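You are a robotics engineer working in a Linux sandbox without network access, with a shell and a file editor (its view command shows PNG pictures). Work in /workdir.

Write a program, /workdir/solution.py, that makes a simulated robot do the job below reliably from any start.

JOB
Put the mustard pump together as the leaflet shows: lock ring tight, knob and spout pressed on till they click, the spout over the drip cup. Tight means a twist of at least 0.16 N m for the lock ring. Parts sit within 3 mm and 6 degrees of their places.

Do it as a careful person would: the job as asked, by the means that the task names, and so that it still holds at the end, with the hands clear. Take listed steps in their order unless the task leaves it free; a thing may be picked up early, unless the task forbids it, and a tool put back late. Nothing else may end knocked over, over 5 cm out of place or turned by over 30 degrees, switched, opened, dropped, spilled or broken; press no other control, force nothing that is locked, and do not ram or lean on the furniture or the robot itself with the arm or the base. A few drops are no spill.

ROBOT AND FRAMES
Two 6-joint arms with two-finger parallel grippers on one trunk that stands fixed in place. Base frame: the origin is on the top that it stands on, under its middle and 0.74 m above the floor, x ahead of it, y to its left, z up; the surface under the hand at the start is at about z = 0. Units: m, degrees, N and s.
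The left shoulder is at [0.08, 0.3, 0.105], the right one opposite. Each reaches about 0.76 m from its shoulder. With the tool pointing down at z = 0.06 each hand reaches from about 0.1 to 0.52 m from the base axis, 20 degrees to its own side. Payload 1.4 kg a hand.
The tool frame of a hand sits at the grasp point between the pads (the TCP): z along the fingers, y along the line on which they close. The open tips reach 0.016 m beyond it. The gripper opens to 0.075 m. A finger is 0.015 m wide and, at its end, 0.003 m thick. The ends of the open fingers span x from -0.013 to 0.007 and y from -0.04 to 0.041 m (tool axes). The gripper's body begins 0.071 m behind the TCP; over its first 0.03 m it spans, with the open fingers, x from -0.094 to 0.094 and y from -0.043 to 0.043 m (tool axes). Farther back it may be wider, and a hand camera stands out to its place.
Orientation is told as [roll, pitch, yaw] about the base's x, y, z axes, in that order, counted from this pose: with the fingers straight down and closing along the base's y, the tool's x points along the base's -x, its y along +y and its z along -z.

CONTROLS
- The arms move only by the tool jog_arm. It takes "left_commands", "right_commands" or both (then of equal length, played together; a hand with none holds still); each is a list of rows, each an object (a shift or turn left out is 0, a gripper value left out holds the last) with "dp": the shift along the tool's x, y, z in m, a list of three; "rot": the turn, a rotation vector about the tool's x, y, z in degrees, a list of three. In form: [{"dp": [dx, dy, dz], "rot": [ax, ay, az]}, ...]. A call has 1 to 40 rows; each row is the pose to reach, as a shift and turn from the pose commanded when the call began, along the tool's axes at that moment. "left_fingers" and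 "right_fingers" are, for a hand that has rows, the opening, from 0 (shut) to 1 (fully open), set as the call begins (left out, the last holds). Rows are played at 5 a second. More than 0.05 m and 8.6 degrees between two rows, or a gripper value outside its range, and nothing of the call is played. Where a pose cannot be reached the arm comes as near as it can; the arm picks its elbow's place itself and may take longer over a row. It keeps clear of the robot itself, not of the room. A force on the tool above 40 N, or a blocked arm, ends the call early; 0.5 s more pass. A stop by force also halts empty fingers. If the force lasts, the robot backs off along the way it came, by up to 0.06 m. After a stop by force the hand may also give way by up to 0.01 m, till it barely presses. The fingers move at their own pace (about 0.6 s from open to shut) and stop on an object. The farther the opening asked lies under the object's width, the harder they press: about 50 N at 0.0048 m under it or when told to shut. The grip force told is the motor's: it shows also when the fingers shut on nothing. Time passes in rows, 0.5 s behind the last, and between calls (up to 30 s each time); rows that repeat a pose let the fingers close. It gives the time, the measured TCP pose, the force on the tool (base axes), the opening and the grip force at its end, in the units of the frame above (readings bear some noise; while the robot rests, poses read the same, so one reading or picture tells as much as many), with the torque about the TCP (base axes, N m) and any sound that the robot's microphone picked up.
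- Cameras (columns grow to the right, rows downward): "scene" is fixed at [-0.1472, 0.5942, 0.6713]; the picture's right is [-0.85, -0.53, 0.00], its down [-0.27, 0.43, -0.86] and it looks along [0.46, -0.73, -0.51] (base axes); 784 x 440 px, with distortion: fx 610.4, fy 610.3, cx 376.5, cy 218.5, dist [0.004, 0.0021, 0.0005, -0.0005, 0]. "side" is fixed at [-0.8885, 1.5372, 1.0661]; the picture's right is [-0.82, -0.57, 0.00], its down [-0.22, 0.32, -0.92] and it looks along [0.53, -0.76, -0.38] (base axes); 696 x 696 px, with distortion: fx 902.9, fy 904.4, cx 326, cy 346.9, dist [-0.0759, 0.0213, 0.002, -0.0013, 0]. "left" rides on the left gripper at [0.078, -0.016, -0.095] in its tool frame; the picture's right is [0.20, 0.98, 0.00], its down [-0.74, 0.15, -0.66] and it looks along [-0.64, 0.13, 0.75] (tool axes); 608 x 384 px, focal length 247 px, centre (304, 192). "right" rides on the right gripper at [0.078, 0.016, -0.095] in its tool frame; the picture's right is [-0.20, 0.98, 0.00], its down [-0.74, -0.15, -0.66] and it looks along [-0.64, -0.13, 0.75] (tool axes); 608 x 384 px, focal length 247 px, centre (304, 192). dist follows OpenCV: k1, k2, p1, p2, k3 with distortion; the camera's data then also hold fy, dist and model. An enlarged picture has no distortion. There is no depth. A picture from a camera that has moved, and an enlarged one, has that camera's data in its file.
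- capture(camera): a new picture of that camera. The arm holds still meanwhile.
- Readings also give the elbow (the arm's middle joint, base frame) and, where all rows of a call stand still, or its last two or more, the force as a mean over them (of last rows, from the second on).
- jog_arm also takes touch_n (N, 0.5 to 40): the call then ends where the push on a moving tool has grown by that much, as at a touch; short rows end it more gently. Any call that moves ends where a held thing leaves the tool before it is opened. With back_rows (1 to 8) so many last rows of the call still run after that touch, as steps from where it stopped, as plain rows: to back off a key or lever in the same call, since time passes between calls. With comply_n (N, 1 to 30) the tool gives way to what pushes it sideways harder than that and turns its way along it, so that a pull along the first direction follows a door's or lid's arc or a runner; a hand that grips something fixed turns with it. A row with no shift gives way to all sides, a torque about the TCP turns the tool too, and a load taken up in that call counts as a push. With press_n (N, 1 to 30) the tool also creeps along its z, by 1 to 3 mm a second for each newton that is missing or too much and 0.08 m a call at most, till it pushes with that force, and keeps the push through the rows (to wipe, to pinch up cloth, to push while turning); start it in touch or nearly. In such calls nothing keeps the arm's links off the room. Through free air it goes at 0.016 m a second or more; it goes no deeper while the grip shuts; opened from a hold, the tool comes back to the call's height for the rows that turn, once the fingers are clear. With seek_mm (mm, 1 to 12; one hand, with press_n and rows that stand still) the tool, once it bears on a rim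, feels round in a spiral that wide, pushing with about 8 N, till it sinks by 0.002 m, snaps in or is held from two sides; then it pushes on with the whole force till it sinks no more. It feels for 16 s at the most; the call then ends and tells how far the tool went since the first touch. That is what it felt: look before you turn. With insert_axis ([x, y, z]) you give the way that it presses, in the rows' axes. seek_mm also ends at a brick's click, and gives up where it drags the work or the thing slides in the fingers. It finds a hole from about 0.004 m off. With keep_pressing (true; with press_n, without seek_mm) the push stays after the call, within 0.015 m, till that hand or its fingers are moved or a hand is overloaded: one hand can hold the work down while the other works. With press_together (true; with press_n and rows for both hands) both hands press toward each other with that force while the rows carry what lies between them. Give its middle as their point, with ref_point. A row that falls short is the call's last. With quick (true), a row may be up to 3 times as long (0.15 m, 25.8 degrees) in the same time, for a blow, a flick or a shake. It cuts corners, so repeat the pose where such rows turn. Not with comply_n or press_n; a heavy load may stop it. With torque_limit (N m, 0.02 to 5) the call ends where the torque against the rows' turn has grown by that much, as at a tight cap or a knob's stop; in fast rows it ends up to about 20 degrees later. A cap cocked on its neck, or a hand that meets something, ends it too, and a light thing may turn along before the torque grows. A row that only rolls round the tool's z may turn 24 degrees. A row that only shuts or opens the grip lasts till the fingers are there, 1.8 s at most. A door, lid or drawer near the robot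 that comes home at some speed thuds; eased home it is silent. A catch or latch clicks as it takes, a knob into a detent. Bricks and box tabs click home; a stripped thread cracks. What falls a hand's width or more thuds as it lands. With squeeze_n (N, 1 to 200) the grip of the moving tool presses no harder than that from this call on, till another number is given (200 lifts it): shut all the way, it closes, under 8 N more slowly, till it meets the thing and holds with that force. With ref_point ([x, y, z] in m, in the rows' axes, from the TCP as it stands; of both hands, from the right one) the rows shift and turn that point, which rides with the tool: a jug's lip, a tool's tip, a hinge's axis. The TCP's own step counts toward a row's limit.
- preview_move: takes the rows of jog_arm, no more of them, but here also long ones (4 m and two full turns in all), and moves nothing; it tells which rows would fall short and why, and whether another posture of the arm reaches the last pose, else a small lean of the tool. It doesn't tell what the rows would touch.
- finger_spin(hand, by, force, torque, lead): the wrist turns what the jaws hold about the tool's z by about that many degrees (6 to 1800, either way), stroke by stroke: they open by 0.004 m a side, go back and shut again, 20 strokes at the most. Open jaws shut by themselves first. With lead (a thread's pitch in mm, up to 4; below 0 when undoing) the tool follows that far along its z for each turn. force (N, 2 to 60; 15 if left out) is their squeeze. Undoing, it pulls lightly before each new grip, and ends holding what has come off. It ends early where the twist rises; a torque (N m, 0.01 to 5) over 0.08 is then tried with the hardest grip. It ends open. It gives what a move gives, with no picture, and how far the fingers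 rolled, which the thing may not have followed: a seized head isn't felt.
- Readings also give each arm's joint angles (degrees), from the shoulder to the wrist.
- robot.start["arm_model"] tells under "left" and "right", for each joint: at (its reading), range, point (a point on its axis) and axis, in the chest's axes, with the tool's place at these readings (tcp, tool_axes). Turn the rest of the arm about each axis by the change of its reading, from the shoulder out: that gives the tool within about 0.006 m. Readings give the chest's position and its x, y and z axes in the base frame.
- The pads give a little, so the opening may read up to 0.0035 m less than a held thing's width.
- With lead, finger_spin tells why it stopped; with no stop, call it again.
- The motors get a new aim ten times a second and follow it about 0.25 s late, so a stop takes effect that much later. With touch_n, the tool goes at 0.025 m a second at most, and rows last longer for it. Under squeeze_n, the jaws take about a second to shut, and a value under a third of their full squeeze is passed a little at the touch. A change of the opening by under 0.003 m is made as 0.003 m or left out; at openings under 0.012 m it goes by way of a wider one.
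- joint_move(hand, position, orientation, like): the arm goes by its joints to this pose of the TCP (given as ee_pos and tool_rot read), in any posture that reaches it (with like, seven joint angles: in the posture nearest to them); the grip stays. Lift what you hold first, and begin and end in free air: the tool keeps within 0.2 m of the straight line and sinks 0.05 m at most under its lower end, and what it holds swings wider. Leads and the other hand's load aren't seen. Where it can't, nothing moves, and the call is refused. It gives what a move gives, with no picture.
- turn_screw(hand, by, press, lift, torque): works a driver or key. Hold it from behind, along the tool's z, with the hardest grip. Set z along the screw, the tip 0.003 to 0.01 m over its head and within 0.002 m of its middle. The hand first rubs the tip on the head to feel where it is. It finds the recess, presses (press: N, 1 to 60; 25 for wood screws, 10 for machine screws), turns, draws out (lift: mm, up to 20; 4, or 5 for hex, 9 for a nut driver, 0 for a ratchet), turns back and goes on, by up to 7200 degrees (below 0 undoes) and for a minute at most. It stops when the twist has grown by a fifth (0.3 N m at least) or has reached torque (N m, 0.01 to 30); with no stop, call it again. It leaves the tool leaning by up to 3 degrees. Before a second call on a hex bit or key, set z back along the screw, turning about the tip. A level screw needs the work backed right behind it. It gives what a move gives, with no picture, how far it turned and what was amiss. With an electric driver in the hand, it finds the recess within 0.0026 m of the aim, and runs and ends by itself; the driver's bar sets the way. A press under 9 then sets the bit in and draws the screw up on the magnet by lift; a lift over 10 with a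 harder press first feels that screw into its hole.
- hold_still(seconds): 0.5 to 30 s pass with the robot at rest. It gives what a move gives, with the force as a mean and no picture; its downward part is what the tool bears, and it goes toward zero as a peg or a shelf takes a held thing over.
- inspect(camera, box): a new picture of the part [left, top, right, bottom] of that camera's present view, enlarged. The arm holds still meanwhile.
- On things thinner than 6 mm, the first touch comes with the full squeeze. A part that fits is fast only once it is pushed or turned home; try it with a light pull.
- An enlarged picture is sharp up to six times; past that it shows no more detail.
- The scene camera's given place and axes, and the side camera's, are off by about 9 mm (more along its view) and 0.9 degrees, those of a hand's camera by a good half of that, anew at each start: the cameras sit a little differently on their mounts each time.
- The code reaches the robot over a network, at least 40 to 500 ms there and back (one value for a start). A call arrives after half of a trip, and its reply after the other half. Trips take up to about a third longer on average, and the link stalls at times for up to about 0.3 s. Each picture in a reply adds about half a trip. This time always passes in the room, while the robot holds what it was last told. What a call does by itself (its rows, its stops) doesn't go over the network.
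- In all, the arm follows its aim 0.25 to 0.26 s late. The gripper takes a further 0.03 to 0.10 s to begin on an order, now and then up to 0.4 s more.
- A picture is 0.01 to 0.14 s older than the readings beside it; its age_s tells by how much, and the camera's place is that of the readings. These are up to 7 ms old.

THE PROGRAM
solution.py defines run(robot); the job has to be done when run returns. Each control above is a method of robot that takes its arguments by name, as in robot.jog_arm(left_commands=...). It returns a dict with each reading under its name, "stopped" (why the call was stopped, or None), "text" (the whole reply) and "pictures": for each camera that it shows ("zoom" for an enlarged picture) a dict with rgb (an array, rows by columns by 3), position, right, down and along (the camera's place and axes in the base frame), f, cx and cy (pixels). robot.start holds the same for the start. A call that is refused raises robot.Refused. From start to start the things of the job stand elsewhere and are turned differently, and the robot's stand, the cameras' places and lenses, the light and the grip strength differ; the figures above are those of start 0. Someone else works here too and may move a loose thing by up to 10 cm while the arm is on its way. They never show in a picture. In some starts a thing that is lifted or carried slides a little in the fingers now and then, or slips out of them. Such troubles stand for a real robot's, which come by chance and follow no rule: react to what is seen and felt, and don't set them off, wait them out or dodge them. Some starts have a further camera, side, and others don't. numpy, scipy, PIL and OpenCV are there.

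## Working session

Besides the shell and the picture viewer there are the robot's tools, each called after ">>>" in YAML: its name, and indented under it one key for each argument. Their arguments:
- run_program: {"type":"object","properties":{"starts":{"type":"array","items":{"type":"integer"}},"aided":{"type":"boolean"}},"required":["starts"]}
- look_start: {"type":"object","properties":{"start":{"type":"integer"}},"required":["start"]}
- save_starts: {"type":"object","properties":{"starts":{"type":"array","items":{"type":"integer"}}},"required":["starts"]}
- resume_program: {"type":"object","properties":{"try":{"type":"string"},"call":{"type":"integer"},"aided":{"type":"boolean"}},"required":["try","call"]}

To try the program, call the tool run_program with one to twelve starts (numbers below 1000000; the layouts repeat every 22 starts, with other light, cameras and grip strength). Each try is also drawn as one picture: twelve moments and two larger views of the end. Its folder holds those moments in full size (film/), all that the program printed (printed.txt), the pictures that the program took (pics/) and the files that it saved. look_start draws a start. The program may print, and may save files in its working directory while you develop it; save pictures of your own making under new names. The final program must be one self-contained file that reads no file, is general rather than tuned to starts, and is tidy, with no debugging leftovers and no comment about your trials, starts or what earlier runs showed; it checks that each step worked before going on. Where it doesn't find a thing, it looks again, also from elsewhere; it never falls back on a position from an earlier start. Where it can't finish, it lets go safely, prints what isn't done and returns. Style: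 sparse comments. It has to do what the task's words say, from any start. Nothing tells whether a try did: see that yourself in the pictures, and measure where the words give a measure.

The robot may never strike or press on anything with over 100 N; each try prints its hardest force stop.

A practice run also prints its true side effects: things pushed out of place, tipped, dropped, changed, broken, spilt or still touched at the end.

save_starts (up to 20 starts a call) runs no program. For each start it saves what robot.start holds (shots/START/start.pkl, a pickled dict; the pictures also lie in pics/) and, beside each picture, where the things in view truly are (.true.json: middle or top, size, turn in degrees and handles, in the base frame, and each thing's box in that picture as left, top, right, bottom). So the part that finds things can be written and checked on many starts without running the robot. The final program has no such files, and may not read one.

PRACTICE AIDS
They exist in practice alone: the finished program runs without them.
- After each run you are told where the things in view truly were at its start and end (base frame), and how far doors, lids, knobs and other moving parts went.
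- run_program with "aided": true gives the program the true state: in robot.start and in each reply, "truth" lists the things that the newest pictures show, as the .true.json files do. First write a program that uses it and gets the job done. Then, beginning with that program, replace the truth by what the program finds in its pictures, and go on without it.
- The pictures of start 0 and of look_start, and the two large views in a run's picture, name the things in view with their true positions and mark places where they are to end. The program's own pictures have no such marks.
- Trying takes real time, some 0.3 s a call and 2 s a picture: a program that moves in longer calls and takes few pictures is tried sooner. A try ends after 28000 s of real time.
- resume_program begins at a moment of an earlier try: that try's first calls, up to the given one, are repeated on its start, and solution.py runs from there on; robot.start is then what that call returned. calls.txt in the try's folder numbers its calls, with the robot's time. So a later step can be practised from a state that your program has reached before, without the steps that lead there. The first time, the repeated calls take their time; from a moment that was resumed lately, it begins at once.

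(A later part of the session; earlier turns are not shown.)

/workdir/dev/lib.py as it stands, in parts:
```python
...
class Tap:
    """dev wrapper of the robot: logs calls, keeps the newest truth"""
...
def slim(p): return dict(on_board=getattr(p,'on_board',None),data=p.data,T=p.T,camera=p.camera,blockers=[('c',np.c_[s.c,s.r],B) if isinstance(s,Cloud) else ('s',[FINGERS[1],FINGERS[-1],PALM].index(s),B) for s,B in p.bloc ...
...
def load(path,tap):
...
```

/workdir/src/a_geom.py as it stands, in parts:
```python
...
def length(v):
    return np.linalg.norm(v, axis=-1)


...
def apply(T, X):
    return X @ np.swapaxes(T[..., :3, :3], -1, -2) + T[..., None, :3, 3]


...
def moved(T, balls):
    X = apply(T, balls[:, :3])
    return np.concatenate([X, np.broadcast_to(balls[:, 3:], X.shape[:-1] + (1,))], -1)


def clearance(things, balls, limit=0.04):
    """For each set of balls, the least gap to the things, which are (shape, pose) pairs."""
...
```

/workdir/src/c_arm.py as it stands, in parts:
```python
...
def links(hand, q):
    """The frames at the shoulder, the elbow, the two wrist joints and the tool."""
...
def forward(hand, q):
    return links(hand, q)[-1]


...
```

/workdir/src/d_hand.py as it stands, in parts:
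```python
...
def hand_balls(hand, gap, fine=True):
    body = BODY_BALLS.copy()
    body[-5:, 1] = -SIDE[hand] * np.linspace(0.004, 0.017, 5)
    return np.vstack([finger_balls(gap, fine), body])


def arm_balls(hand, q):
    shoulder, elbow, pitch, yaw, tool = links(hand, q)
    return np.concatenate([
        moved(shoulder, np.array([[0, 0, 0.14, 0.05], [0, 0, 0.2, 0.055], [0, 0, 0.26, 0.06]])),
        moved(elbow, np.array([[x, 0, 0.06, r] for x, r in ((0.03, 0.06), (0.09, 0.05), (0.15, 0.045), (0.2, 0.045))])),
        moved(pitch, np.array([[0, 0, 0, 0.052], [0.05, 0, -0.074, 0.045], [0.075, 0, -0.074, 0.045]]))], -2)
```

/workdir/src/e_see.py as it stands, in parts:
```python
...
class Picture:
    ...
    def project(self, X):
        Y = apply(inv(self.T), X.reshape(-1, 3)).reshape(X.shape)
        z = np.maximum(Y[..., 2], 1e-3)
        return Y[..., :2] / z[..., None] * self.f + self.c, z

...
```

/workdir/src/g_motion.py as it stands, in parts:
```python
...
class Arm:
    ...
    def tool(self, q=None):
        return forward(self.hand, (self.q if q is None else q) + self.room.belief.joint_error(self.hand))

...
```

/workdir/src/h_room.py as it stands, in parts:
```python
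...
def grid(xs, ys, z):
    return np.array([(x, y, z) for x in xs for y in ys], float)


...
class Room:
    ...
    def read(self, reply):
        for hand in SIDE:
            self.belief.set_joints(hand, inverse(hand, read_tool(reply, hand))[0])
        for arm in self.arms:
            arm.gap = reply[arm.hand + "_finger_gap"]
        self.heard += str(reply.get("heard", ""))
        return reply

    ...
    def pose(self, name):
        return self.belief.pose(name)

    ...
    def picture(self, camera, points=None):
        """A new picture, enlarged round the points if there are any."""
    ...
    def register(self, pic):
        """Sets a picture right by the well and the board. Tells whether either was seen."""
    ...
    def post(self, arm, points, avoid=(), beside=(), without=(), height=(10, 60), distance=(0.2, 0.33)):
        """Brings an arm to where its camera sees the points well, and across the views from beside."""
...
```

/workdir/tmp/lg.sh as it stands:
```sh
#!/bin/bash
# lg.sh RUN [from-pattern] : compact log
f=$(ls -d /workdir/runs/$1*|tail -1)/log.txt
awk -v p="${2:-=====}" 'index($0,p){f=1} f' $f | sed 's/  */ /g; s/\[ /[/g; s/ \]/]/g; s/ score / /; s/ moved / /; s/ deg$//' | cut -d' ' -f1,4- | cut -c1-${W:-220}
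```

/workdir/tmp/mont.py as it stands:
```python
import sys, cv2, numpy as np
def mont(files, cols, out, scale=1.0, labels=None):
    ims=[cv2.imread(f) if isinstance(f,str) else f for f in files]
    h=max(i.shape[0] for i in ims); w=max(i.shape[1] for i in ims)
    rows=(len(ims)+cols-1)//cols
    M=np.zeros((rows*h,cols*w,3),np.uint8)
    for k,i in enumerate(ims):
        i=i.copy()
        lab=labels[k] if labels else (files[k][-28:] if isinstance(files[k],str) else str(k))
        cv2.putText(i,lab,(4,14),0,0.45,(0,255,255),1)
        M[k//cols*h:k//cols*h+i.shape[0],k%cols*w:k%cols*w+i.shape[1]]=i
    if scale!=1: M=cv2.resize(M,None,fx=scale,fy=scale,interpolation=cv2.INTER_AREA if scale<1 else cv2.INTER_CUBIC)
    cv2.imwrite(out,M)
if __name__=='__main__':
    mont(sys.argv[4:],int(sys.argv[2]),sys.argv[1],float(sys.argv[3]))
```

>>> resume_program:
  try: "038_start3"
  call: 269

```text
start 3: the program ran to its end; ended at 585 s after 5 calls; force stops 0; side effects: none; picture: runs/040_start3/film.png
truly, at the start (base frame, m): drip cup middle [0.5, -0.265, 0.028], turned 77.0 degrees; pump lid middle [0.461, 0.231, 0.029], turned -175.0 degrees; pump barrel middle [0.191, -0.026, 0.064], turned -102.0 degrees; valve ball middle [0.29, -0.17, 0.03], turned 90.0 degrees; pump spring middle [0.39, 0.07, 0.057], turned -90.0 degrees; pump plunger middle [0.516, -0.147, 0.052], turned -64.0 degrees; lock ring middle [0.202, -0.222, 0.018], turned 97.0 degrees; pump knob middle [0.469, -0.342, 0.028], turned 57.0 degrees; pump spout middle [0.388, -0.225, 0.051], turned -90.0 degrees; red napkin middle [0.481, 0.426, 0.018], its own corners [[0.499, 0.419, 0.008], [0.533, 0.345, 0.01], [0.459, 0.311, 0.001], [0.379, 0.528, 0.001]],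 33% lying open; clothes peg middle [0.26, 0.395, 0.006], turned -90.0 degrees; mustard well middle [0.34, -0.055, 0.077], turned -90.0 degrees; blue peg tin middle [0.27, 0.49, 0.015], turned -90.0 degrees; yellow t-shirt middle [0.341, -0.532, 0.032], its own corners (two of the hem, then the upper outer ends) [[0.345, -0.611, 0.001], [0.337, -0.539, 0.001], [0.439, -0.483, 0.001], [0.264, -0.587, 0.001]], the middle of its top edge [0.363, -0.448, 0.005], 21% lying open; blue drying board middle [0.375, -0.055, 0.019], turned -90.0 degrees; pump leaflet middle [0.648, -0.018, 0.133], turned -90.0 degrees
truly, at the end (base frame, m): drip cup middle [0.271, -0.055, 0.04], turned 77.0 degrees; pump lid middle [0.375, -0.056, 0.151], turned -90.0 degrees; pump barrel middle [0.392, -0.055, 0.112], turned -122.0 degrees; pump plunger middle [0.392, -0.055, 0.189], turned -52.0 degrees; lock ring middle [0.202, -0.222, 0.018], turned 97.0 degrees; pump knob middle [0.469, -0.342, 0.028], turned 57.0 degrees; pump spout middle [0.388, -0.225, 0.051], turned -90.0 degrees; mustard well middle [0.34, -0.055, 0.077], turned -90.0 degrees; blue drying board middle [0.375, -0.055, 0.019], turned -90.0 degrees; yellow t-shirt middle [0.341, -0.532, 0.032], its own corners (two of the hem, then the upper outer ends) [[0.345, -0.611, 0.001], [0.337, -0.539, 0.001], [0.439, -0.483, 0.001], [0.264, -0.587, 0.001]], the middle of its top edge [0.363, -0.448, 0.005], 21% lying open; pump leaflet middle [0.648, -0.018, 0.133], turned -90.0 degrees; clothes peg middle [0.26, 0.395, 0.006], turned -90.0 degrees; red napkin middle [0.481, 0.426, 0.018], its own corners [[0.499, 0.419, 0.008], [0.533, 0.345, 0.01], [0.459, 0.311, 0.001], [0.379, 0.528, 0.001]], 33% lying open
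truly, parts that move: pizza box lid flap turns from 90 (shut) to 0 (open) degrees: 0 at the start, 0 to 0 on the way, 0 at the end
right 18 [38.  4. 76. 63. 93.  7.]
[[36, 3, 77, 63, 91, 5], [27, -5, 90, 65, 83, -15], [16, -14, 104, 67, 74, -39], [5, -23, 119, 69, 65, -62], [-6, -32, 133, 71, 56, -85], [-14, -39, 144, 72, 49, -103]] [ -16.  -40.  147.   73.   48. -107.]
preview every row is in reach
the right arm was stopped: stopped in row 17 (right hand): the arm was blocked (arm near the robot's body); the commanded pose is now the measured one
clock: 583.6
left_ee_pos: [0.3723, 0.0579, 0.2465]
left_tool_rot: [59.1, -12.6, -145.2]
left_ft_force: [0.3, -0.4, 0.6]
left_torque: [0.0, 0.0, 0.03]
left_finger_gap: 0.075
left_gripper_force: 0.0
left_joint angles: [33.3, -17.7, 0.0, 116.1, 25.2, 64.9, -91.1]
left_elbow: [0.0102, 0.3329, 0.357]
right_ee_pos: [0.2028, -0.26, 0.0831]
right_tool_rot: [-8.3, -36.2, 87.8]
right_ft_force: [-2.6, -2.0, -3.6]
right_torque: [0.05, 0.02, 0.06]
right_finger_gap: 0.0723
right_gripper_force: 0.2
right_joint angles: [-10.0, -37.2, 0.0, 140.9, 71.8, 53.2, -93.6]
right_elbow: [-0.078, -0.276, 0.315]
right joints allow a turn about the tool's z of: [50.0, -20.0]
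chest position: [0.0002, 0.0001, 0.1052]
chest axes: [[1.0, 0.0, 0.0], [0.0, 1.0, 0.0], [0.0, 0.0, 1.0]]
stops so far: 1
stopped in row 17 (right hand): the arm was blocked (arm near the robot's body); the commanded pose is now the measured one
```

```bash
cd /workdir; ls runs/040_start3/pics | tail -6; cat > tmp/t1.py <<'E'
exec(open('/workdir/dev/lib.py').read())
for hand,q in (('right',[-10,-37.2,140.9,71.8,53.2,-93.6]),('right',[-16,-40,147,73,48,-107]),('right',[33,-28,143,76,135,106]),('right',[-51.7,-50,153.5,57.9,52,-73.7]),('right',[4,-46,144,62,114,48]),('right',[-44,-35,140,67,62,-73]),('right',[8,-23,134,74,119,97]),('right',[-45,-25,135,73,60,-98])):
    q=np.array([q])*DEG; T=forward(hand,q); arm=arm_balls(hand,q); rough=moved(T,hand_balls(hand,.072,False))
    own=(length(rough[:, ::2, None, :3] - arm[:, None, :6, :3]) - rough[:, ::2, None, 3]).min((1, 2)) - 0.035
    sh=links(hand,q)[0][0]
    up=apply(sh,np.outer(np.linspace(0,.26,14),EZ))
    print((q[0]/DEG).round(),'own %.0f'%(own[0]*1e3),'hand-fix',[round(clearance([f],rough,.1)[0]*1e3) for f in FIXTURES[1:]],'arm-fix',[round(clearance([f],arm,.1)[0]*1e3) for f in FIXTURES[1:]],'hand-upper',((cdist(rough[0,:,:3],up).min(1)-rough[0,:,3]).min()*1e3).round(),'wrist-upper',((cdist(arm[0,7:,:3],up).min(1)-arm[0,7:,3])*1e3).round())
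E
python3 tmp/t1.py
```

```text
313_scene.json
313_scene.png
314_side.json
314_side.png
315_left.json
315_left.png
[-10. -37. 141.  72.  53. -94.] own 82 hand-fix [100, 100, 17] arm-fix [100, 100, 27] hand-upper 56.0 wrist-upper [149. 158. 179.]
[ -16.  -40.  147.   73.   48. -107.] own 80 hand-fix [100, 100, 5] arm-fix [100, 100, 24] hand-upper 44.0 wrist-upper [132. 130. 149.]
[ 33. -28. 143.  76. 135. 106.] own 76 hand-fix [100, 100, 13] arm-fix [100, 100, 39] hand-upper 52.0 wrist-upper [143. 143. 162.]
[-52. -50. 154.  58.  52. -74.] own 94 hand-fix [100, 100, 14] arm-fix [67, 100, 14] hand-upper 51.0 wrist-upper [111. 123. 146.]
[  4. -46. 144.  62. 114.  48.] own 93 hand-fix [100, 100, 21] arm-fix [100, 100, 17] hand-upper 67.0 wrist-upper [141. 160. 183.]
[-44. -35. 140.  67.  62. -73.] own 88 hand-fix [100, 100, 24] arm-fix [100, 100, 30] hand-upper 63.0 wrist-upper [152. 169. 192.]
[  8. -23. 134.  74. 119.  97.] own 81 hand-fix [100, 100, 36] arm-fix [100, 100, 44] hand-upper 74.0 wrist-upper [166. 182. 204.]
[-45. -25. 135.  73.  60. -98.] own 82 hand-fix [100, 100, 35] arm-fix [100, 100, 42] hand-upper 73.0 wrist-upper [164. 180. 202.]
```

View /workdir/runs/040_start3/pics/313_scene.png

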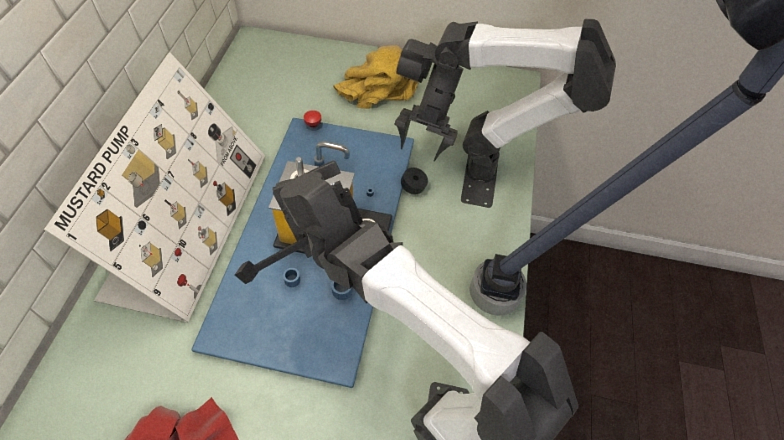

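```bash
cd /workdir; W=210 tmp/lg.sh 038_start6 | awk '{n=substr($1,2)+0} (n>=462&&n<=530)' | sed 's/ truth.*//' | head -48; echo ....;  W=210 tmp/lg.sh 038_start6 | awk '{n=substr($1,2)+0} (n>=226&&n<=245)' | sed 's/ truth.*//' | head -20
```

```text
#463 obs r:lid 0.95/27 0.5 | r:unger 0.90/31 0.2 | l:lid 0.92/34 0.7 | l:unger 0.86/32 0.1 | s:lid 0.96/46 0.2 | s:unger 0.85/28 0.0 | r:knob 0.88/117 0.9 | l:knob 0.85/119 0.6 | s:knob 0.86/85 0.2
#463 SITS True aside 0.1 h 0.2
#463 DONE knob [18.5 -1.3 204.2] yaw 10.1 lean 0.3
#463 SAVED s_knob
#463 ===== spout
#463 GRASP spout right 1 tilt 23 [536.5 -466.8 16.6] yaw 3.6 lean 87.6
#464 travel r [-15 32 75 57 105 72] [3.21 1.3 2.23]
#468 obs r:board 0.95/50 3.1 | r:spout 0.77/192 1.3 | s:spout 0.76/193 0.4
#468 settle r [7.14 0.37 4.73] off [-0.1 -0.9 1.7 -1. 0.5 1.5] dq [0.2 0.3 -0.9 -0. 0.2 0.1] q [-14. 36. 73. 55. 108. 73.] [-2.2, 0.1, -0.1]
#471 obs r:spout 0.77/176 1.0
#471 settle r [0.28 0.71 0.22] off [-0.4 -0.7 2. -0.9 0.2 1.6]
#473 obs r:spout 0.75/167 1.0
#473 glide r z 26.2 [0.38 0.11 2.45] F [-5.3, 0.6, 1.3] T [-0.01, -0.07, -0.03]
#474 grip r 11.4 52.1
#475 glide r z 73.7 [-1.31 0.84 -7.08] F [3.1, -0.8, 0.8] T [0.02, 0.07, 0.05]
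#476 obs r:spout 0.75/111 0.5
#476 SAVED s_held476
#476 ONWARD place 4.4
#477 travel r [-8 -6 119 62 22 98] [-5.53 -3.88 -8.11]
#478 travel l [87 16 67 63 134 52] [-1.41 -0.01 0.99]
#484 obs r:well 0.29!/10 0.5 | r:lid 0.73/46 5.9 | r:unger 0.61/24 1.8 | l:well 0.41!/56 10.6 | l:lid 0.64/205 5.4 | l:unger 0.61/36 0.3 | s:well 0.95/22 0.5 | s:lid 0.71/135 0.4 | s:unger 0.80/29 0.0 | r:spout
#484 settle r [-5.03 -3.56 -5.21] off [-0.4 -0.7 2. -0.9 0.2 1.6] dq [-1. 2.3 -1. 6. -0.4 -5.4] q [-9. -4. 123. 61. 22. 95.] [-1.7, 2.3, -0.6]
#489 obs r:well 0.45!/7 0.3 | r:lid 0.78/47 1.4 | r:unger 0.90/25 0.1 | l:well 0.03!/22 0.1 | l:lid 0.71/195 0.0 | l:unger 0.66/36 0.2 | r:spout 0.81/113 0.1 | l:spout 0.67/192 0.5
#489 settle r [-6.91 -3.43 -4.64] off [-0.4 -0.7 2. -0.9 0.2 1.6] dq [-1. 1.8 -0.7 6.3 -0.3 -5.4] q [-9. -4. 123. 62. 22. 94.] [-3.9, 4.7, -1.7]
#494 obs r:well 0.45!/7 0.5 | r:lid 0.76/51 1.0 | r:unger 0.84/26 0.1 | l:well 0.04!/20 0.0 | l:lid 0.70/194 0.0 | l:unger 0.68/36 0.1 | r:spout 0.82/113 0.2 | l:spout 0.69/192 0.3
#494 settle r [-5.52 -3.17 -4.42] off [-0.4 -0.7 2. -0.9 0.2 1.6] dq [-0.9 1.8 -0.8 5.8 -0.2 -4.7] q [-9. -4. 123. 62. 22. 94.] [-0.9, 2.0, -0.6]
#499 obs r:well 0.46!/7 0.9 | r:lid 0.80/48 0.5 | r:unger 0.93/25 0.1 | l:well 0.04!/20 0.0 | l:lid 0.70/196 0.1 | l:unger 0.62/36 0.1 | r:spout 0.84/113 0.1 | l:spout 0.67/190 0.2
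#499 settle r [-4.95 -3.33 -4.39] off [-0.4 -0.7 2. -0.9 0.2 1.6] dq [-0.9 1.6 -0.7 5.3 -0.1 -4.3] q [-9. -4. 123. 61. 22. 94.] [-2.1, 1.5, -0.6]
#501 obs r:well 0.68!/8 1.7 | r:lid 0.76/46 0.4 | r:unger 0.91/26 0.1 | l:well 0.04!/22 0.0 | l:lid 0.70/197 0.1 | l:unger 0.63/36 0.0 | r:spout 0.80/113 0.1 | l:spout 0.68/190 0.2
#501 TROUBLE Failed the spout can't be set in as it is held
#504 glide r z 217.8 [-4.94 -4.36 -4.99] F [0.4, -0.5, -1.2] T [0.09, 0.01, 0.01]
#504 ONWARD place 5.7
#505 travel r [-8 -7 120 61 22 99] [-1.74 -4.02 -6.27]
#506 travel l [80 6 86 38 123 -15] [2.04 -1.5 -1.87]
#512 obs r:well 0.36!/9 1.1 | r:lid 0.90/36 1.8 | r:unger 0.84/24 0.4 | l:well 0.98!/19 2.3 | l:lid 0.77/211 3.0 | l:unger 0.66/36 0.2 | s:well 0.95/22 0.2 | s:lid 0.89/71 0.3 | s:unger 0.77/29 0.0 | r:spout 0.
#512 settle r [-3.63 -3.84 -4.95] off [-0.4 -0.7 2. -0.9 0.2 1.6] dq [-1. 2.1 -1. 5.4 -0.1 -4.7] q [-9. -4. 123. 61. 22. 95.] [-1.4, 2.3, -1.1]
#517 obs r:well 0.69!/9 2.2 | r:lid 0.81/43 0.9 | r:unger 0.90/26 0.4 | l:well 0.97!/19 0.2 | l:lid 0.76/170 0.1 | l:unger 0.58/36 0.1 | r:spout 0.80/113 0.2 | l:spout 0.61/194 0.2
#517 settle r [-3.65 -3.46 -4.51] off [0. -1.4 2.2 -2.5 0.2 2.5] dq [-0.6 1. -0.4 3.2 -0.1 -2.9] q [-9. -4. 123. 60. 22. 96.] [0.0, 1.3, -0.6]
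#522 obs r:well 0.65!/10 2.1 | r:lid 0.83/43 0.7 | r:unger 0.89/26 0.2 | l:well 0.98!/19 0.1 | l:lid 0.75/170 0.0 | l:unger 0.57/36 0.1 | r:spout 0.81/113 0.1 | l:spout 0.59/192 0.2
#522 settle r [-7.7 -1.32 -3.21] off [0.5 -2.2 2.5 -2.5 0.2 2.5] dq [-0.3 0.4 -0.2 4.5 -0. -4.3] q [-9. -5. 124. 60. 22. 95.] [-1.4, 0.7, -2.1]
#527 obs r:well 0.64!/10 2.2 | r:lid 0.56/56 3.0 | r:unger 0.71/27 1.9 | l:well 0.99!/18 0.0 | l:lid 0.77/169 0.0 | l:unger 0.59/36 0.0 | r:spout 0.81/113 0.1 | l:spout 0.63/191 0.8
#527 settle r [-11.26 0.3 -3.68] off [0.7 -2.5 2.5 -2.5 0. 2.5] dq [-0.2 0.4 -0. 5.3 0.3 -5.2] q [-9. -5. 124. 61. 22. 94.] [-2.4, 1.7, -1.8]
#529 obs r:well 0.29!/10 0.4 | r:lid 0.68/63 0.6 | r:unger 0.92/23 0.1 | l:well 0.99!/18 0.1 | l:lid 0.79/162 0.0 | l:unger 0.56/36 0.1 | r:spout 0.83/113 0.1 | l:spout 0.62/194 0.3
#529 TROUBLE Failed the spout can't be set in as it is held
....
#226 obs r:lid 0.80/124 1.6 | r:arrel 0.70/133 0.8 | l:lid 0.71/163 1.5 | l:arrel 0.79/131 0.9 | s:well 0.98!/19 0.3 | s:lid 0.72/263 0.7 | s:arrel 0.75/107 0.6 | r:pring 0.74/413 0.2 | l:pring 0.68/299 0.5 | s
#226 settle r [-0.26 -0.28 0.84] off [0.1 -0.2 1.8 -1.4 -0.1 -0.3]
#228 obs r:lid 0.83/140 0.4 | r:arrel 0.67/134 0.5 | l:lid 0.76/145 0.6 | l:arrel 0.77/112 0.5 | r:pring 0.76/414 0.1 | l:pring 0.73/303 0.2
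#228 lower aside 1.0 h 124.3 end 63.0
#229 glide r z 239.3 [-0.34 -0.53 -1.9] F [-1.5, -1.4, -3.0] T [0.0, -0.03, -0.02]
#230 glide r z 221.4 [-0.54 -1.02 -1.59] F [-0.7, 0.2, -2.2] T [0.02, 0.0, -0.05]
#231 glide r z 203.8 [0.13 -0.24 -0.58] F [1.5, 0.7, 0.4] T [-0.01, -0.01, 0.0]
#232 glide r z 192.3 [-0.76 -1.01 -0.55] F [0.6, 0.4, 0.2] T [0.0, 0.04, -0.01]
#232 lowered True aside 1.4 h 62.5
#234 grip r 32.2 0.1
#235 glide r z 234.9 [-0.25 -0.81 -0.93] F [1.0, 0.8, 0.9] T [-0.03, 0.0, 0.0]
#236 travel r [0 9 83 83 64 95] [-3.12 -1.45 -4.46]
#237 obs r:lid 0.80/46 4.5 | r:arrel 0.57/109 1.2 | r:pring 0.64/439 3.9
#237 PEER spring True
#237 SITS False aside 4.5 h 0.1
#237 TROUBLE Failed no grip for the spring
#239 travel r [-1 8 85 83 64 95] [0. 0. 0.]
#240 obs r:lid 0.87!/14 0.0 | r:arrel 0.57/109 0.3 | r:pring 0.65/429 4.2
#240 PEER spring True
#240 SITS False aside 4.8 h 0.1
```

```bash
cd /workdir; W=200 tmp/lg.sh 038_start0 | awk '{n=substr($1,2)+0} (n>=468&&n<=595)' | sed 's/ truth.*//; s/ off \[[^]]*\]//; s/; the commanded.*//' | grep -v "obs .:\(well\|lid\|board\)" | head -70
```

```text
#468 travel r [31 -33 100 80 109 -2] [-1.67 -13.59 -1.72]
#474 settle l [0.4 0.16 0.16]
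#479 settle l [-0.32 -0.67 -1.35]
#481 SLIP [0.15 -0.89 2.91]
#484 obs l:spout 0.60/124 0.2 | r:spout 0.74/159 3.2
#484 settle l [1.95 0.26 -2.89]
#489 settle l [0.37 0.6 -2.46]
#491 lower aside 2.7 h 16.0 end 0.0
#492 glide l z 190.8 [-0.5 1.01 9.15] F [-1.2, 2.2, 0.2] T [-0.05, -0.03, 0.02]
#493 lowered False aside 1.5 h 15.5
#493 TROUBLE Failed the spout does not go in
#495 glide l z 209.7 [2.23 -0.33 -5.68] F [0.5, -0.4, -1.8] T [-0.05, -0.06, 0.03]
#496 ONWARD place 6.6
#497 travel l [56 30 96 -48 58 3] [0.42 0.68 -6.38]
#498 travel r [17 -35 101 78 98 21] [-4.26 -15.66 -6.51]
#504 settle l [-0.15 0.3 4.92] dq [-0. -0.2 -0.1 -0.1 -0. -0.] q [56. 31. 98. -53. 58. 3.] [-1.6, 1.9, -0.6]
#509 settle l [-0.65 0.04 1.28]
#514 settle l [-0.12 -0. 2.85]
#519 settle l [-0.65 -0.43 -0.29]
#521 lower aside 1.5 h 19.6 end 0.0
#522 glide l z 190.5 [0.35 0.4 7.13] F [-1.9, 2.5, 0.3] T [0.01, 0.01, 0.0]
#524 glide l z 179.5 [0.64 -0.26 6.87] F [-1.4, 1.0, -0.3] T [0.01, 0.01, 0.01]
#524 lowered True aside 1.4 h 2.8
#530 STOPPED stopped in row 4 (left hand): the arm was blocked
#531 STOPPED stopped in row 7 (left hand): the arm was blocked
#532 STOPPED stopped in row 8 (left hand): the arm was blocked
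#533 STOPPED stopped in row 21 (left hand): the arm was blocked
#534 glide l z 183.8 [-0.19 -0.75 3.53] F [-1.2, 0.9, -0.2] T [-0.11, -0.1, 0.0]
#536 grip l 23.7 0.0
#537 glide l z 180.0 [-2.37 0.33 -9.98] F [-1.1, -0.5, -1.8] T [-0.03, 0.02, 0.06]
#540 SITS False aside 21.4 h 1.0
#540 GRASP spout right 0 tilt 40 [340.3 -250.7 152.4] yaw 21.6 lean 2.2
#541 travel r [2 -26 103 66 79 -14] [-9.42 -11.31 -8.4]
#545 settle r [-0.86 -5.17 -1.37] dq [-0.8 -0.3 0.4 -0.1 -0.6 -1.8] q [1. -25. 108. 60. 78. -15.] [0.2, -1.0, -0.2]
#548 obs r:spout 0.78/129 1.7
#548 settle r [-0.81 -0.93 -1.39]
#551 obs r:spout 0.78/133 0.6
#551 settle r [-0.88 -0.27 -2.26]
#554 obs r:spout 0.76/132 0.4
#554 settle r [0.95 0.33 0.65]
#556 obs r:spout 0.74/133 0.4
#556 grip r 12.0 50.0
#557 glide r z 249.9 [0.95 0.06 -0.73] F [0.3, 0.4, -1.2] T [-0.04, -0.04, 0.0]
#558 obs r:spout 0.77/120 0.5
#558 SAVED s_held558
#558 ONWARD place 1.1
#559 travel r [11 -18 97 65 95 7] [0.4 0.97 0.35]
#560 travel l [38 46 74 -18 8 82] [-1.03 -2.7 -1.44]
#566 settle r [1.21 0.14 0.1]
#569 settle r [0.21 -0.16 0.26]
#571 lower aside 0.7 h 20.8 end 0.0
#572 glide r z 210.4 [-0.28 -0.12 1.75] F [1.4, -1.9, -0.5] T [0.06, -0.02, 0.0]
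#573 glide r z 199.4 [-0.13 0.04 4.88] F [-0.6, -0.5, 1.3] T [0.0, 0.06, -0.04]
#573 lowered True aside 0.8 h 0.5
#579 SOUND heard snap
#580 glide r z 198.8 [0.75 0.13 4.94] F [-0.3, 0.0, 0.0] T [0.05, -0.1, -0.03]
#582 grip r 24.0 0.1
#583 glide r z 242.7 [0.6 -2.97 3.78] F [-0.9, -1.3, -1.1] T [0.01, -0.02, -0.03]
#586 SITS True aside 0.7 h 0.2
#586 DONE spout [-41.8 1.0 138.9] yaw 0.6 lean 0.4
#586 SAVED s_spout
#590 grip r 31.9 0.0
#591 glide r z 285.0 [0.88 -5.16 2.46] F [-1.5, 2.7, -2.5] T [-0.02, -0.03, -0.13]
#592 travel l [-40 15 65 60 90 0] [13.04 -2.16 8.53]
#595 travel r [-40 15 65 60 90 0] [20.33 5.67 0.9]
#595 END []
```

```bash
cd /workdir; W=220 tmp/lg.sh 038_start5 | awk '{n=substr($1,2)+0} (n>=40&&n<=90)' | sed 's/ truth.*//; s/ off \[[^]]*\]//; s/; the commanded.*//' | head -50; cd runs/038_start5; ls o06[0-9]*dripcup* o07*dripcup*
```

```text
#40 ===== drip cup
#40 GRASP drip cup right 0 tilt 7 [319.2 -358.8 12.0] yaw 107.7 lean 0.4
#41 travel r [-12 17 94 74 89 0] [-2.49 1.12 0.31]
#45 obs r:well 0.91/77 2.5 | r:board 0.79/95 2.6 | r:well 0.88/76 0.1 | r:p cup 0.86/180 1.2 | s:p cup 0.77/150 6.3
#45 settle r [0.91 -0.51 -1.42]
#47 obs r:p cup 0.87/182 1.3
#47 settle r [-0.28 -0.21 0.5]
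#49 obs r:p cup 0.84/182 1.2
#49 grip r 40.2 16.1
#50 glide r z 93.4 [-0.23 -0.45 -0.82] F [2.8, -0.2, 0.1] T [0.03, 0.0, -0.01]
#51 obs r:p cup 0.74/154 0.4
#51 SAVED s_held51
#51 ONWARD place 1.3
#53 travel r [52 -25 133 69 96 -96] [0.33 1.44 1.74]
#53 travel l [-40 15 65 60 90 0] [0. 0. 0.]
#59 obs r:well 0.23!/161 1.9 | s:well 0.75/143 0.7 | r:p cup 0.63/154 0.1
#59 settle r [-1.24 -1.31 -0.13]
#62 obs r:well 0.22!/95 8.0 | r:p cup 0.29!/144 0.0
#62 settle r [-0.02 0.16 -0.02]
#64 obs r:well 0.31!/83 6.7 | r:p cup 0.29!/136 0.1
#64 lower aside 0.1 h 12.0 end 0.0
#65 glide r z 58.7 [0.37 -0.36 9.46] F [-2.8, 1.0, 10.2] T [-0.02, 0.07, 0.01]
#67 glide r z 55.7 [4.96 -0.47 12.14] F [-2.6, -1.8, 9.5] T [0.05, 0.15, 0.03]
#68 lowered False aside 6.6 h 8.5
#68 TROUBLE Failed the drip cup does not go in
#71 glide r z 78.9 [0.53 0.35 -1.06] F [-1.6, -0.5, -1.5] T [0.05, -0.01, 0.0]
#71 ONWARD place 2.8
#72 travel r [52 -25 133 69 96 -96] [0.18 -0.8 -0.53]
#73 travel l [92 -11 135 13 123 -54] [-0.41 0.15 2.49]
#78 obs r:well 0.22!/158 2.4 | l:well 0.61/256 2.3 | s:well 0.75/138 0.5 | r:p cup 0.56/154 0.3 | l:p cup 0.52/82 7.1 | s:p cup 0.74!/6 5.3
#78 settle r [-0.19 -0.26 -0.14]
#80 obs r:well 0.40!/66 5.0 | l:well 0.53/190 1.5 | r:p cup 0.44!/147 0.2 | l:p cup 0.70/66 1.4
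#80 lower aside 1.1 h 11.2 end 0.0
#81 glide r z 58.9 [0.35 -0.34 8.9] F [-2.2, 1.1, 10.1] T [-0.22, 0.2, -0.04]
#83 glide r z 55.9 [2.63 -1.21 11.78] F [-2.9, -0.5, 10.7] T [-0.15, 0.19, -0.04]
#84 lowered False aside 6.1 h 7.9
#84 TROUBLE Failed the drip cup does not go in
#87 glide r z 78.3 [-0.3 -0.03 0.48] F [0.4, -2.2, -0.2] T [-0.04, 0.0, -0.02]
#87 ONWARD put_down 4.3
#89 travel r [-62 -6 124 67 90 -7] [0.8 -0.44 -0.07]
o061_r_dripcup.jpg
o064_r_dripcup.jpg
o076_l_dripcup.jpg
o076_r_dripcup.jpg
o076_s_dripcup.jpg
```

```bash
cd /workdir; ls runs/038_start5 | grep -E '^o0(5|6|7|8)'; python3 tmp/mont.py tmp/m.jpg 3 0.7 runs/038_start5/o061_r_dripcup.jpg runs/038_start5/o064_r_dripcup.jpg runs/038_start5/o076_l_dripcup.jpg runs/038_start5/o076_r_dripcup.jpg runs/038_start5/o080_l_dripcup.jpg runs/038_start5/o076_s_dripcup.jpg
```

```text
o051_r_dripcup.jpg
o056_r_dripcup.jpg
o061_r_dripcup.jpg
o064_r_dripcup.jpg
o076_l_dripcup.jpg
o076_r_dripcup.jpg
o076_s_dripcup.jpg
o080_l_dripcup.jpg
o080_r_dripcup.jpg
```

View /workdir/tmp/m.jpg

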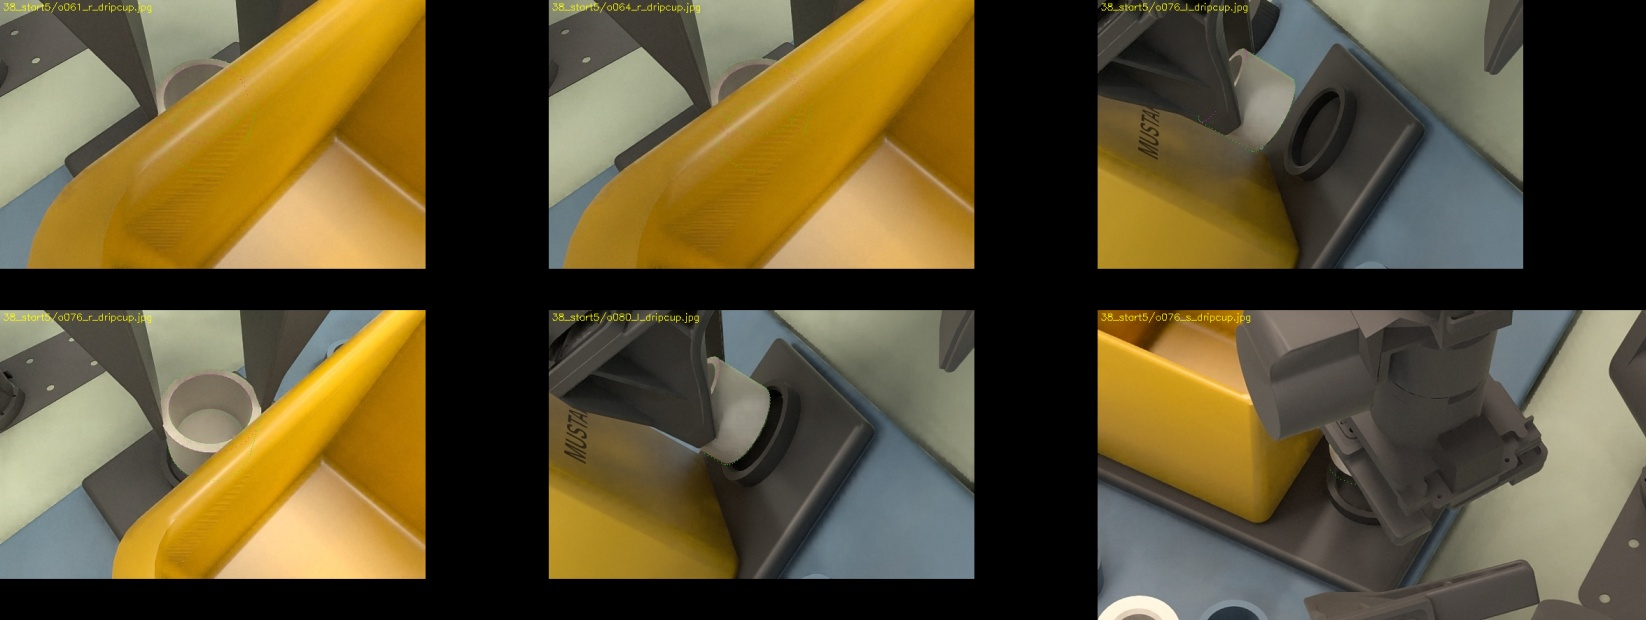

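```bash
cd /workdir; cat > solution.py <<'E'
exec(open('/workdir/dev/lib.py').read())
def run(robot):
    tap=Tap(robot); job=load('/workdir/runs/038_start5/s_held51.pkl',tap); room=job.room; room.read(robot.start); l,r=room.arms
    r.aim=r.q; ims=[]
    C=room.pose(r.camera); pts=C[:3,3]+np.vstack([grid((-.04,.04),(-.04,.04),z) for z in (-.03,.04)])
    def shot(cam):
        pic=room.picture(cam,pts); im=pic.data['rgb'][...,::-1].copy(); im=(255*(im/255)**.6).astype(np.uint8)
        B=moved(r.tool(),hand_balls('right',.04)[-5:]); u,z=pic.project(B[:,:3])
        for p,d,b in zip(u,z,B): cv2.circle(im,tuple(p.round().astype(int)),int(b[3]*pic.f/d),(0,255,0),1)
        cv2.circle(im,tuple(pic.project(C[None,:3,3])[0][0].round().astype(int)),3,(0,0,255),-1)
        cv2.imwrite('cam%d.jpg'%len(ims),im); ims.append(pic)
    shot('scene')
    eyes=[]
    for h in ((0,15),(0,15),(50,80)):
        room.post(l,pts,beside=eyes,height=h); room.register(room.picture(l.camera)); shot(l.camera); eyes.append(room.pose(l.camera)[:3,3])
    print(clearance([(WELL,room.pose('well'))],moved(r.tool(),hand_balls('right',.04)[-5:])[:,None]))
    pickle.dump((r.tool(),C,[slim(p) for p in ims]),open('cam.pkl','wb'))
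E
```

```text
(no output)
```

>>> resume_program:
  try: "038_start5"
  call: 65

```text
start 5: the program ran to its end; ended at 193 s after 8 calls; force stops 0; side effects: pump cup is still touched; picture: runs/041_start5/film.png
truly, at the start (base frame, m): drip cup middle [0.327, -0.351, 0.028], turned 124.0 degrees; pump lid middle [0.396, 0.05, 0.029], turned -80.0 degrees; pump barrel middle [0.248, -0.008, 0.076], turned -7.0 degrees; valve ball middle [0.24, -0.32, 0.03], turned 90.0 degrees; pump spring middle [0.34, -0.08, 0.057], turned -90.0 degrees; pump plunger middle [0.46, -0.495, 0.052], turned 12.0 degrees; lock ring middle [0.226, -0.461, 0.024], turned 42.0 degrees; pump knob middle [0.331, -0.49, 0.028], turned 76.0 degrees; pump spout middle [0.475, -0.346, 0.019], turned 0.0 degrees; red napkin middle [0.431, 0.276, 0.018], its own corners [[0.449, 0.269, 0.008], [0.483, 0.195, 0.01], [0.409, 0.161, 0.001], [0.329, 0.378, 0.001]], 33% lying open; blue peg tin middle [0.22, 0.34, 0.015], turned -90.0 degrees; yellow t-shirt middle [0.291, -0.682, 0.032], its own corners (two of the hem, then the upper outer ends) [[0.295, -0.761, 0.001], [0.287, -0.689, 0.001], [0.389, -0.633, 0.001], [0.214, -0.737, 0.001]], the middle of its top edge [0.313, -0.598, 0.005], 21% lying open; green fry carton middle [0.32, 0.54, 0.012], turned -90.0 degrees; red fry carton middle [0.16, 0.54, 0.012], turned -90.0 degrees; mustard well middle [0.29, -0.205, 0.077], turned -90.0 degrees; blue drying board middle [0.325, -0.205, 0.019], turned -90.0 degrees
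truly, at the end (base frame, m): drip cup middle [0.227, -0.206, 0.048], turned -75.0 degrees; pump lid middle [0.396, 0.05, 0.029], turned -80.0 degrees; pump barrel middle [0.248, -0.008, 0.076], turned -7.0 degrees; valve ball middle [0.24, -0.32, 0.03], turned 90.0 degrees; pump spring middle [0.34, -0.08, 0.057], turned -90.0 degrees; pump plunger middle [0.46, -0.495, 0.052], turned 12.0 degrees; lock ring middle [0.226, -0.461, 0.024], turned 42.0 degrees; pump knob middle [0.331, -0.49, 0.028], turned 76.0 degrees; pump spout middle [0.475, -0.346, 0.019], turned 0.0 degrees; mustard well middle [0.29, -0.205, 0.077], turned -90.0 degrees; blue drying board middle [0.325, -0.205, 0.019], turned -90.0 degrees; pump leaflet middle [0.61, -0.205, 0.133], turned -90.0 degrees; clothes peg middle [0.21, 0.245, 0.006], turned -90.0 degrees; red napkin middle [0.431, 0.276, 0.018], its own corners [[0.449, 0.269, 0.008], [0.483, 0.195, 0.01], [0.409, 0.161, 0.001], [0.329, 0.378, 0.001]], 33% lying open
[0.04 0.04 0.04 0.03 0.02]
```

```bash
cd /workdir; python3 tmp/mont.py tmp/m.jpg 2 0.8 runs/041_start5/cam?.jpg
```

```text
(no output)
```

View /workdir/tmp/m.jpg

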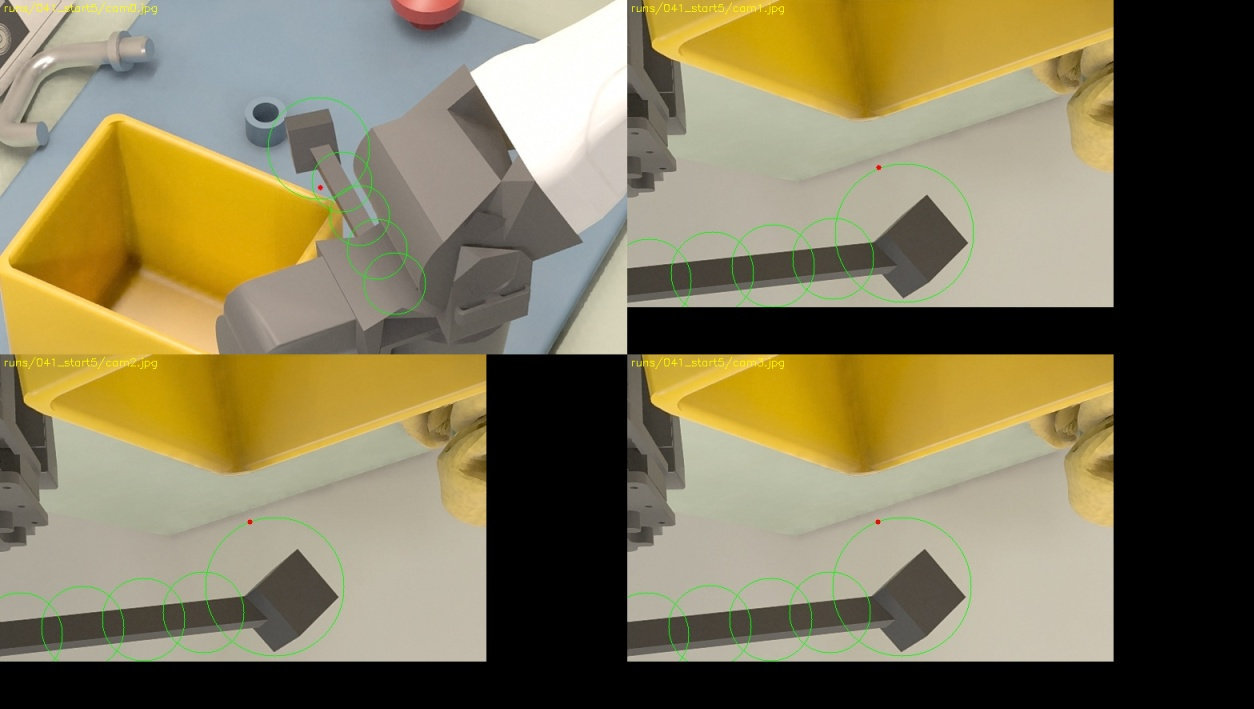

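```bash
cd /workdir; W=230 tmp/lg.sh 038_start1 | awk '{n=substr($1,2)+0} (n>=246&&n<=312)' | sed 's/ off \[[^]]*\]//; s/; the commanded.*//; s/ well \[.*//' | grep -v "obs .:\(well\|board\)[^p]*$" | grep -v travel | head -40;  W=230 tmp/lg.sh 038_start0 | awk '{n=substr($1,2)+0} (n>=240&&n<=262)' | sed 's/ off \[[^]]*\]//; s/; the commanded.*//; s/ well \[.*//' | grep -E "GRASP|TROUBLE|FOUND|ring"
```

```text
#246 TROUBLE Failed the lock ring is not where it was truth [0.217, -0.352, 0.021] yaw -81.0 tilt 22
#250 obs r: ring 0.35!/134 2.5
#258 FOUND [('ring', [219, -352, 22], 0)]
#258 GRASP lock ring right 0 tilt 30 [218.5 -352.2 10.8] yaw -0.0 lean 0.2
#261 TROUBLE Failed the lock ring is not where it was truth [0.217, -0.352, 0.021] yaw -81.0 tilt 22
#266 obs r: ring 0.39!/137 5.0
#273 FOUND [('ring', [219, -354, 22], 1)]
#273 GRASP lock ring right 0 tilt 29 [219.0 -353.4 10.1] yaw -0.0 lean 0.6
#276 TROUBLE Failed the lock ring is not where it was truth [0.217, -0.352, 0.021] yaw -81.0 tilt 22
#280 obs r: ring 0.30!/136 2.9
#287 FOUND [('ring', [219, -353, 22], 0)]
#287 GRASP lock ring right 0 tilt 30 [218.9 -353.0 10.3] yaw 0.0 lean 0.4
#290 TROUBLE Failed the lock ring is not where it was truth [0.217, -0.352, 0.021] yaw -81.0 tilt 22
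#295 obs r: ring 0.33!/135 4.8
#302 FOUND [('ring', [218, -352, 22], 1)]
#302 GRASP lock ring right 0 tilt 45 [218.6 -352.2 10.6] yaw -0.0 lean 1.4
#305 TROUBLE Failed the lock ring is not where it was truth [0.217, -0.352, 0.021] yaw -81.0 tilt 22
#311 obs r: ring 0.28!/138 2.8
#311 TROUBLE Failed the right arm fell short truth [0.217, -0.352, 0.021] yaw -81.0 tilt 22
#242 ===== lock ring
#242 GRASP lock ring right 0 tilt 38 [262.3 -433.2 11.9] yaw 0.3 lean 0.7
#245 obs r:well 0.93/22 1.5 | r:board 0.62/170 2.0 | r:well 0.88/23 0.0 | r: ring 0.04!/137 1.5
#245 TROUBLE Failed the lock ring is not where it was truth [0.329, -0.474, 0.024] yaw -115.0 tilt 0
#250 obs r: ring 0.06!/137 7.2
#259 FOUND [('ring', [337, -468, 24], 0)]
#259 GRASP lock ring right 0 tilt 38 [336.9 -467.7 12.9] yaw -0.0 lean 0.4
```

```bash
cd /workdir; sed -i 's#^f=.*#f=$(ls -d /workdir/runs/$1*|head -1)/log.txt#' tmp/lg.sh; W=230 tmp/lg.sh 038_start1 | awk '{n=substr($1,2)+0} (n>=246&&n<=312)' | sed 's/ off \[[^]]*\]//; s/; the commanded.*//; s/ well \[.*//' | grep -E "GRASP|TROUBLE|FOUND|unger|ONW"; ls runs/038_start1/o2[5-9]*plunger*
```

```text
#249 obs r:board 0.80/81 3.7 | r:unger 0.84/21 0.9
#251 TROUBLE Failed the plunger is not where it was truth [0.487, -0.221, 0.052] yaw -120.0 tilt 0
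#257 obs r:unger 0.87/58 1.7
#257 GRASP plunger right 0 tilt 45 [487.5 -225.9 12.2] yaw 0.1 lean 0.8
#262 obs r:well 0.57/148 4.7 | r:board 0.77/98 1.1 | r:well 0.57/148 0.3 | r:unger 0.83/122 0.6
#262 TROUBLE Failed the plunger lies otherwise than it seemed truth [0.487, -0.221, 0.052] yaw -120.0 tilt 0
#265 obs r:unger 0.90/124 0.6
#265 GRASP plunger right 0 tilt 8 [487.0 -226.8 12.1] yaw 0.1 lean 0.1
#270 obs r:board 0.97/88 1.4 | r:unger 0.66/36 1.2
#272 obs r:unger 0.70!/14 0.3
#272 TROUBLE Failed the plunger is not where it was truth [0.487, -0.221, 0.052] yaw -120.0 tilt 0
#278 obs r:unger 0.79/100 0.6
#278 GRASP plunger right 0 tilt 45 [486.7 -226.0 11.9] yaw 0.1 lean 0.5
#282 obs r:well 0.55/141 3.8 | r:board 0.76/106 0.7 | r:well 0.55/142 0.2 | r:unger 0.84/123 0.3
#282 TROUBLE Failed the plunger lies otherwise than it seemed truth [0.487, -0.221, 0.052] yaw -120.0 tilt 0
#285 obs r:unger 0.88/123 0.1
#285 GRASP plunger right 1 tilt 37 [487.1 -226.2 12.0] yaw 0.1 lean 0.3
#290 obs r:well 0.68/94 1.3 | r:board 0.74/88 0.4 | r:well 0.68/96 0.1 | r:unger 0.89/120 0.3
#293 obs r:unger 0.86/113 1.0
#296 obs r:unger 0.89/113 1.0
#299 obs r:unger 0.89/113 0.3
#301 obs r:unger 0.68/115 0.2
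#303 obs r:unger 0.88/97 0.5
#303 ONWARD put_down 4.2
#309 obs r:well 0.79/55 5.6 | r:board 0.88/91 1.9 | r:well 0.77/53 0.4 | r:unger 0.93/97 0.1 | s:unger 0.73/106 1.1
runs/038_start1/o257_r_plunger.jpg
runs/038_start1/o261_r_plunger.jpg
runs/038_start1/o265_r_plunger.jpg
runs/038_start1/o268_r_plunger.jpg
runs/038_start1/o271_r_plunger.jpg
runs/038_start1/o278_r_plunger.jpg
runs/038_start1/o281_r_plunger.jpg
runs/038_start1/o285_r_plunger.jpg
runs/038_start1/o288_r_plunger.jpg
runs/038_start1/o291_r_plunger.jpg
runs/038_start1/o294_r_plunger.jpg
runs/038_start1/o297_r_plunger.jpg
```

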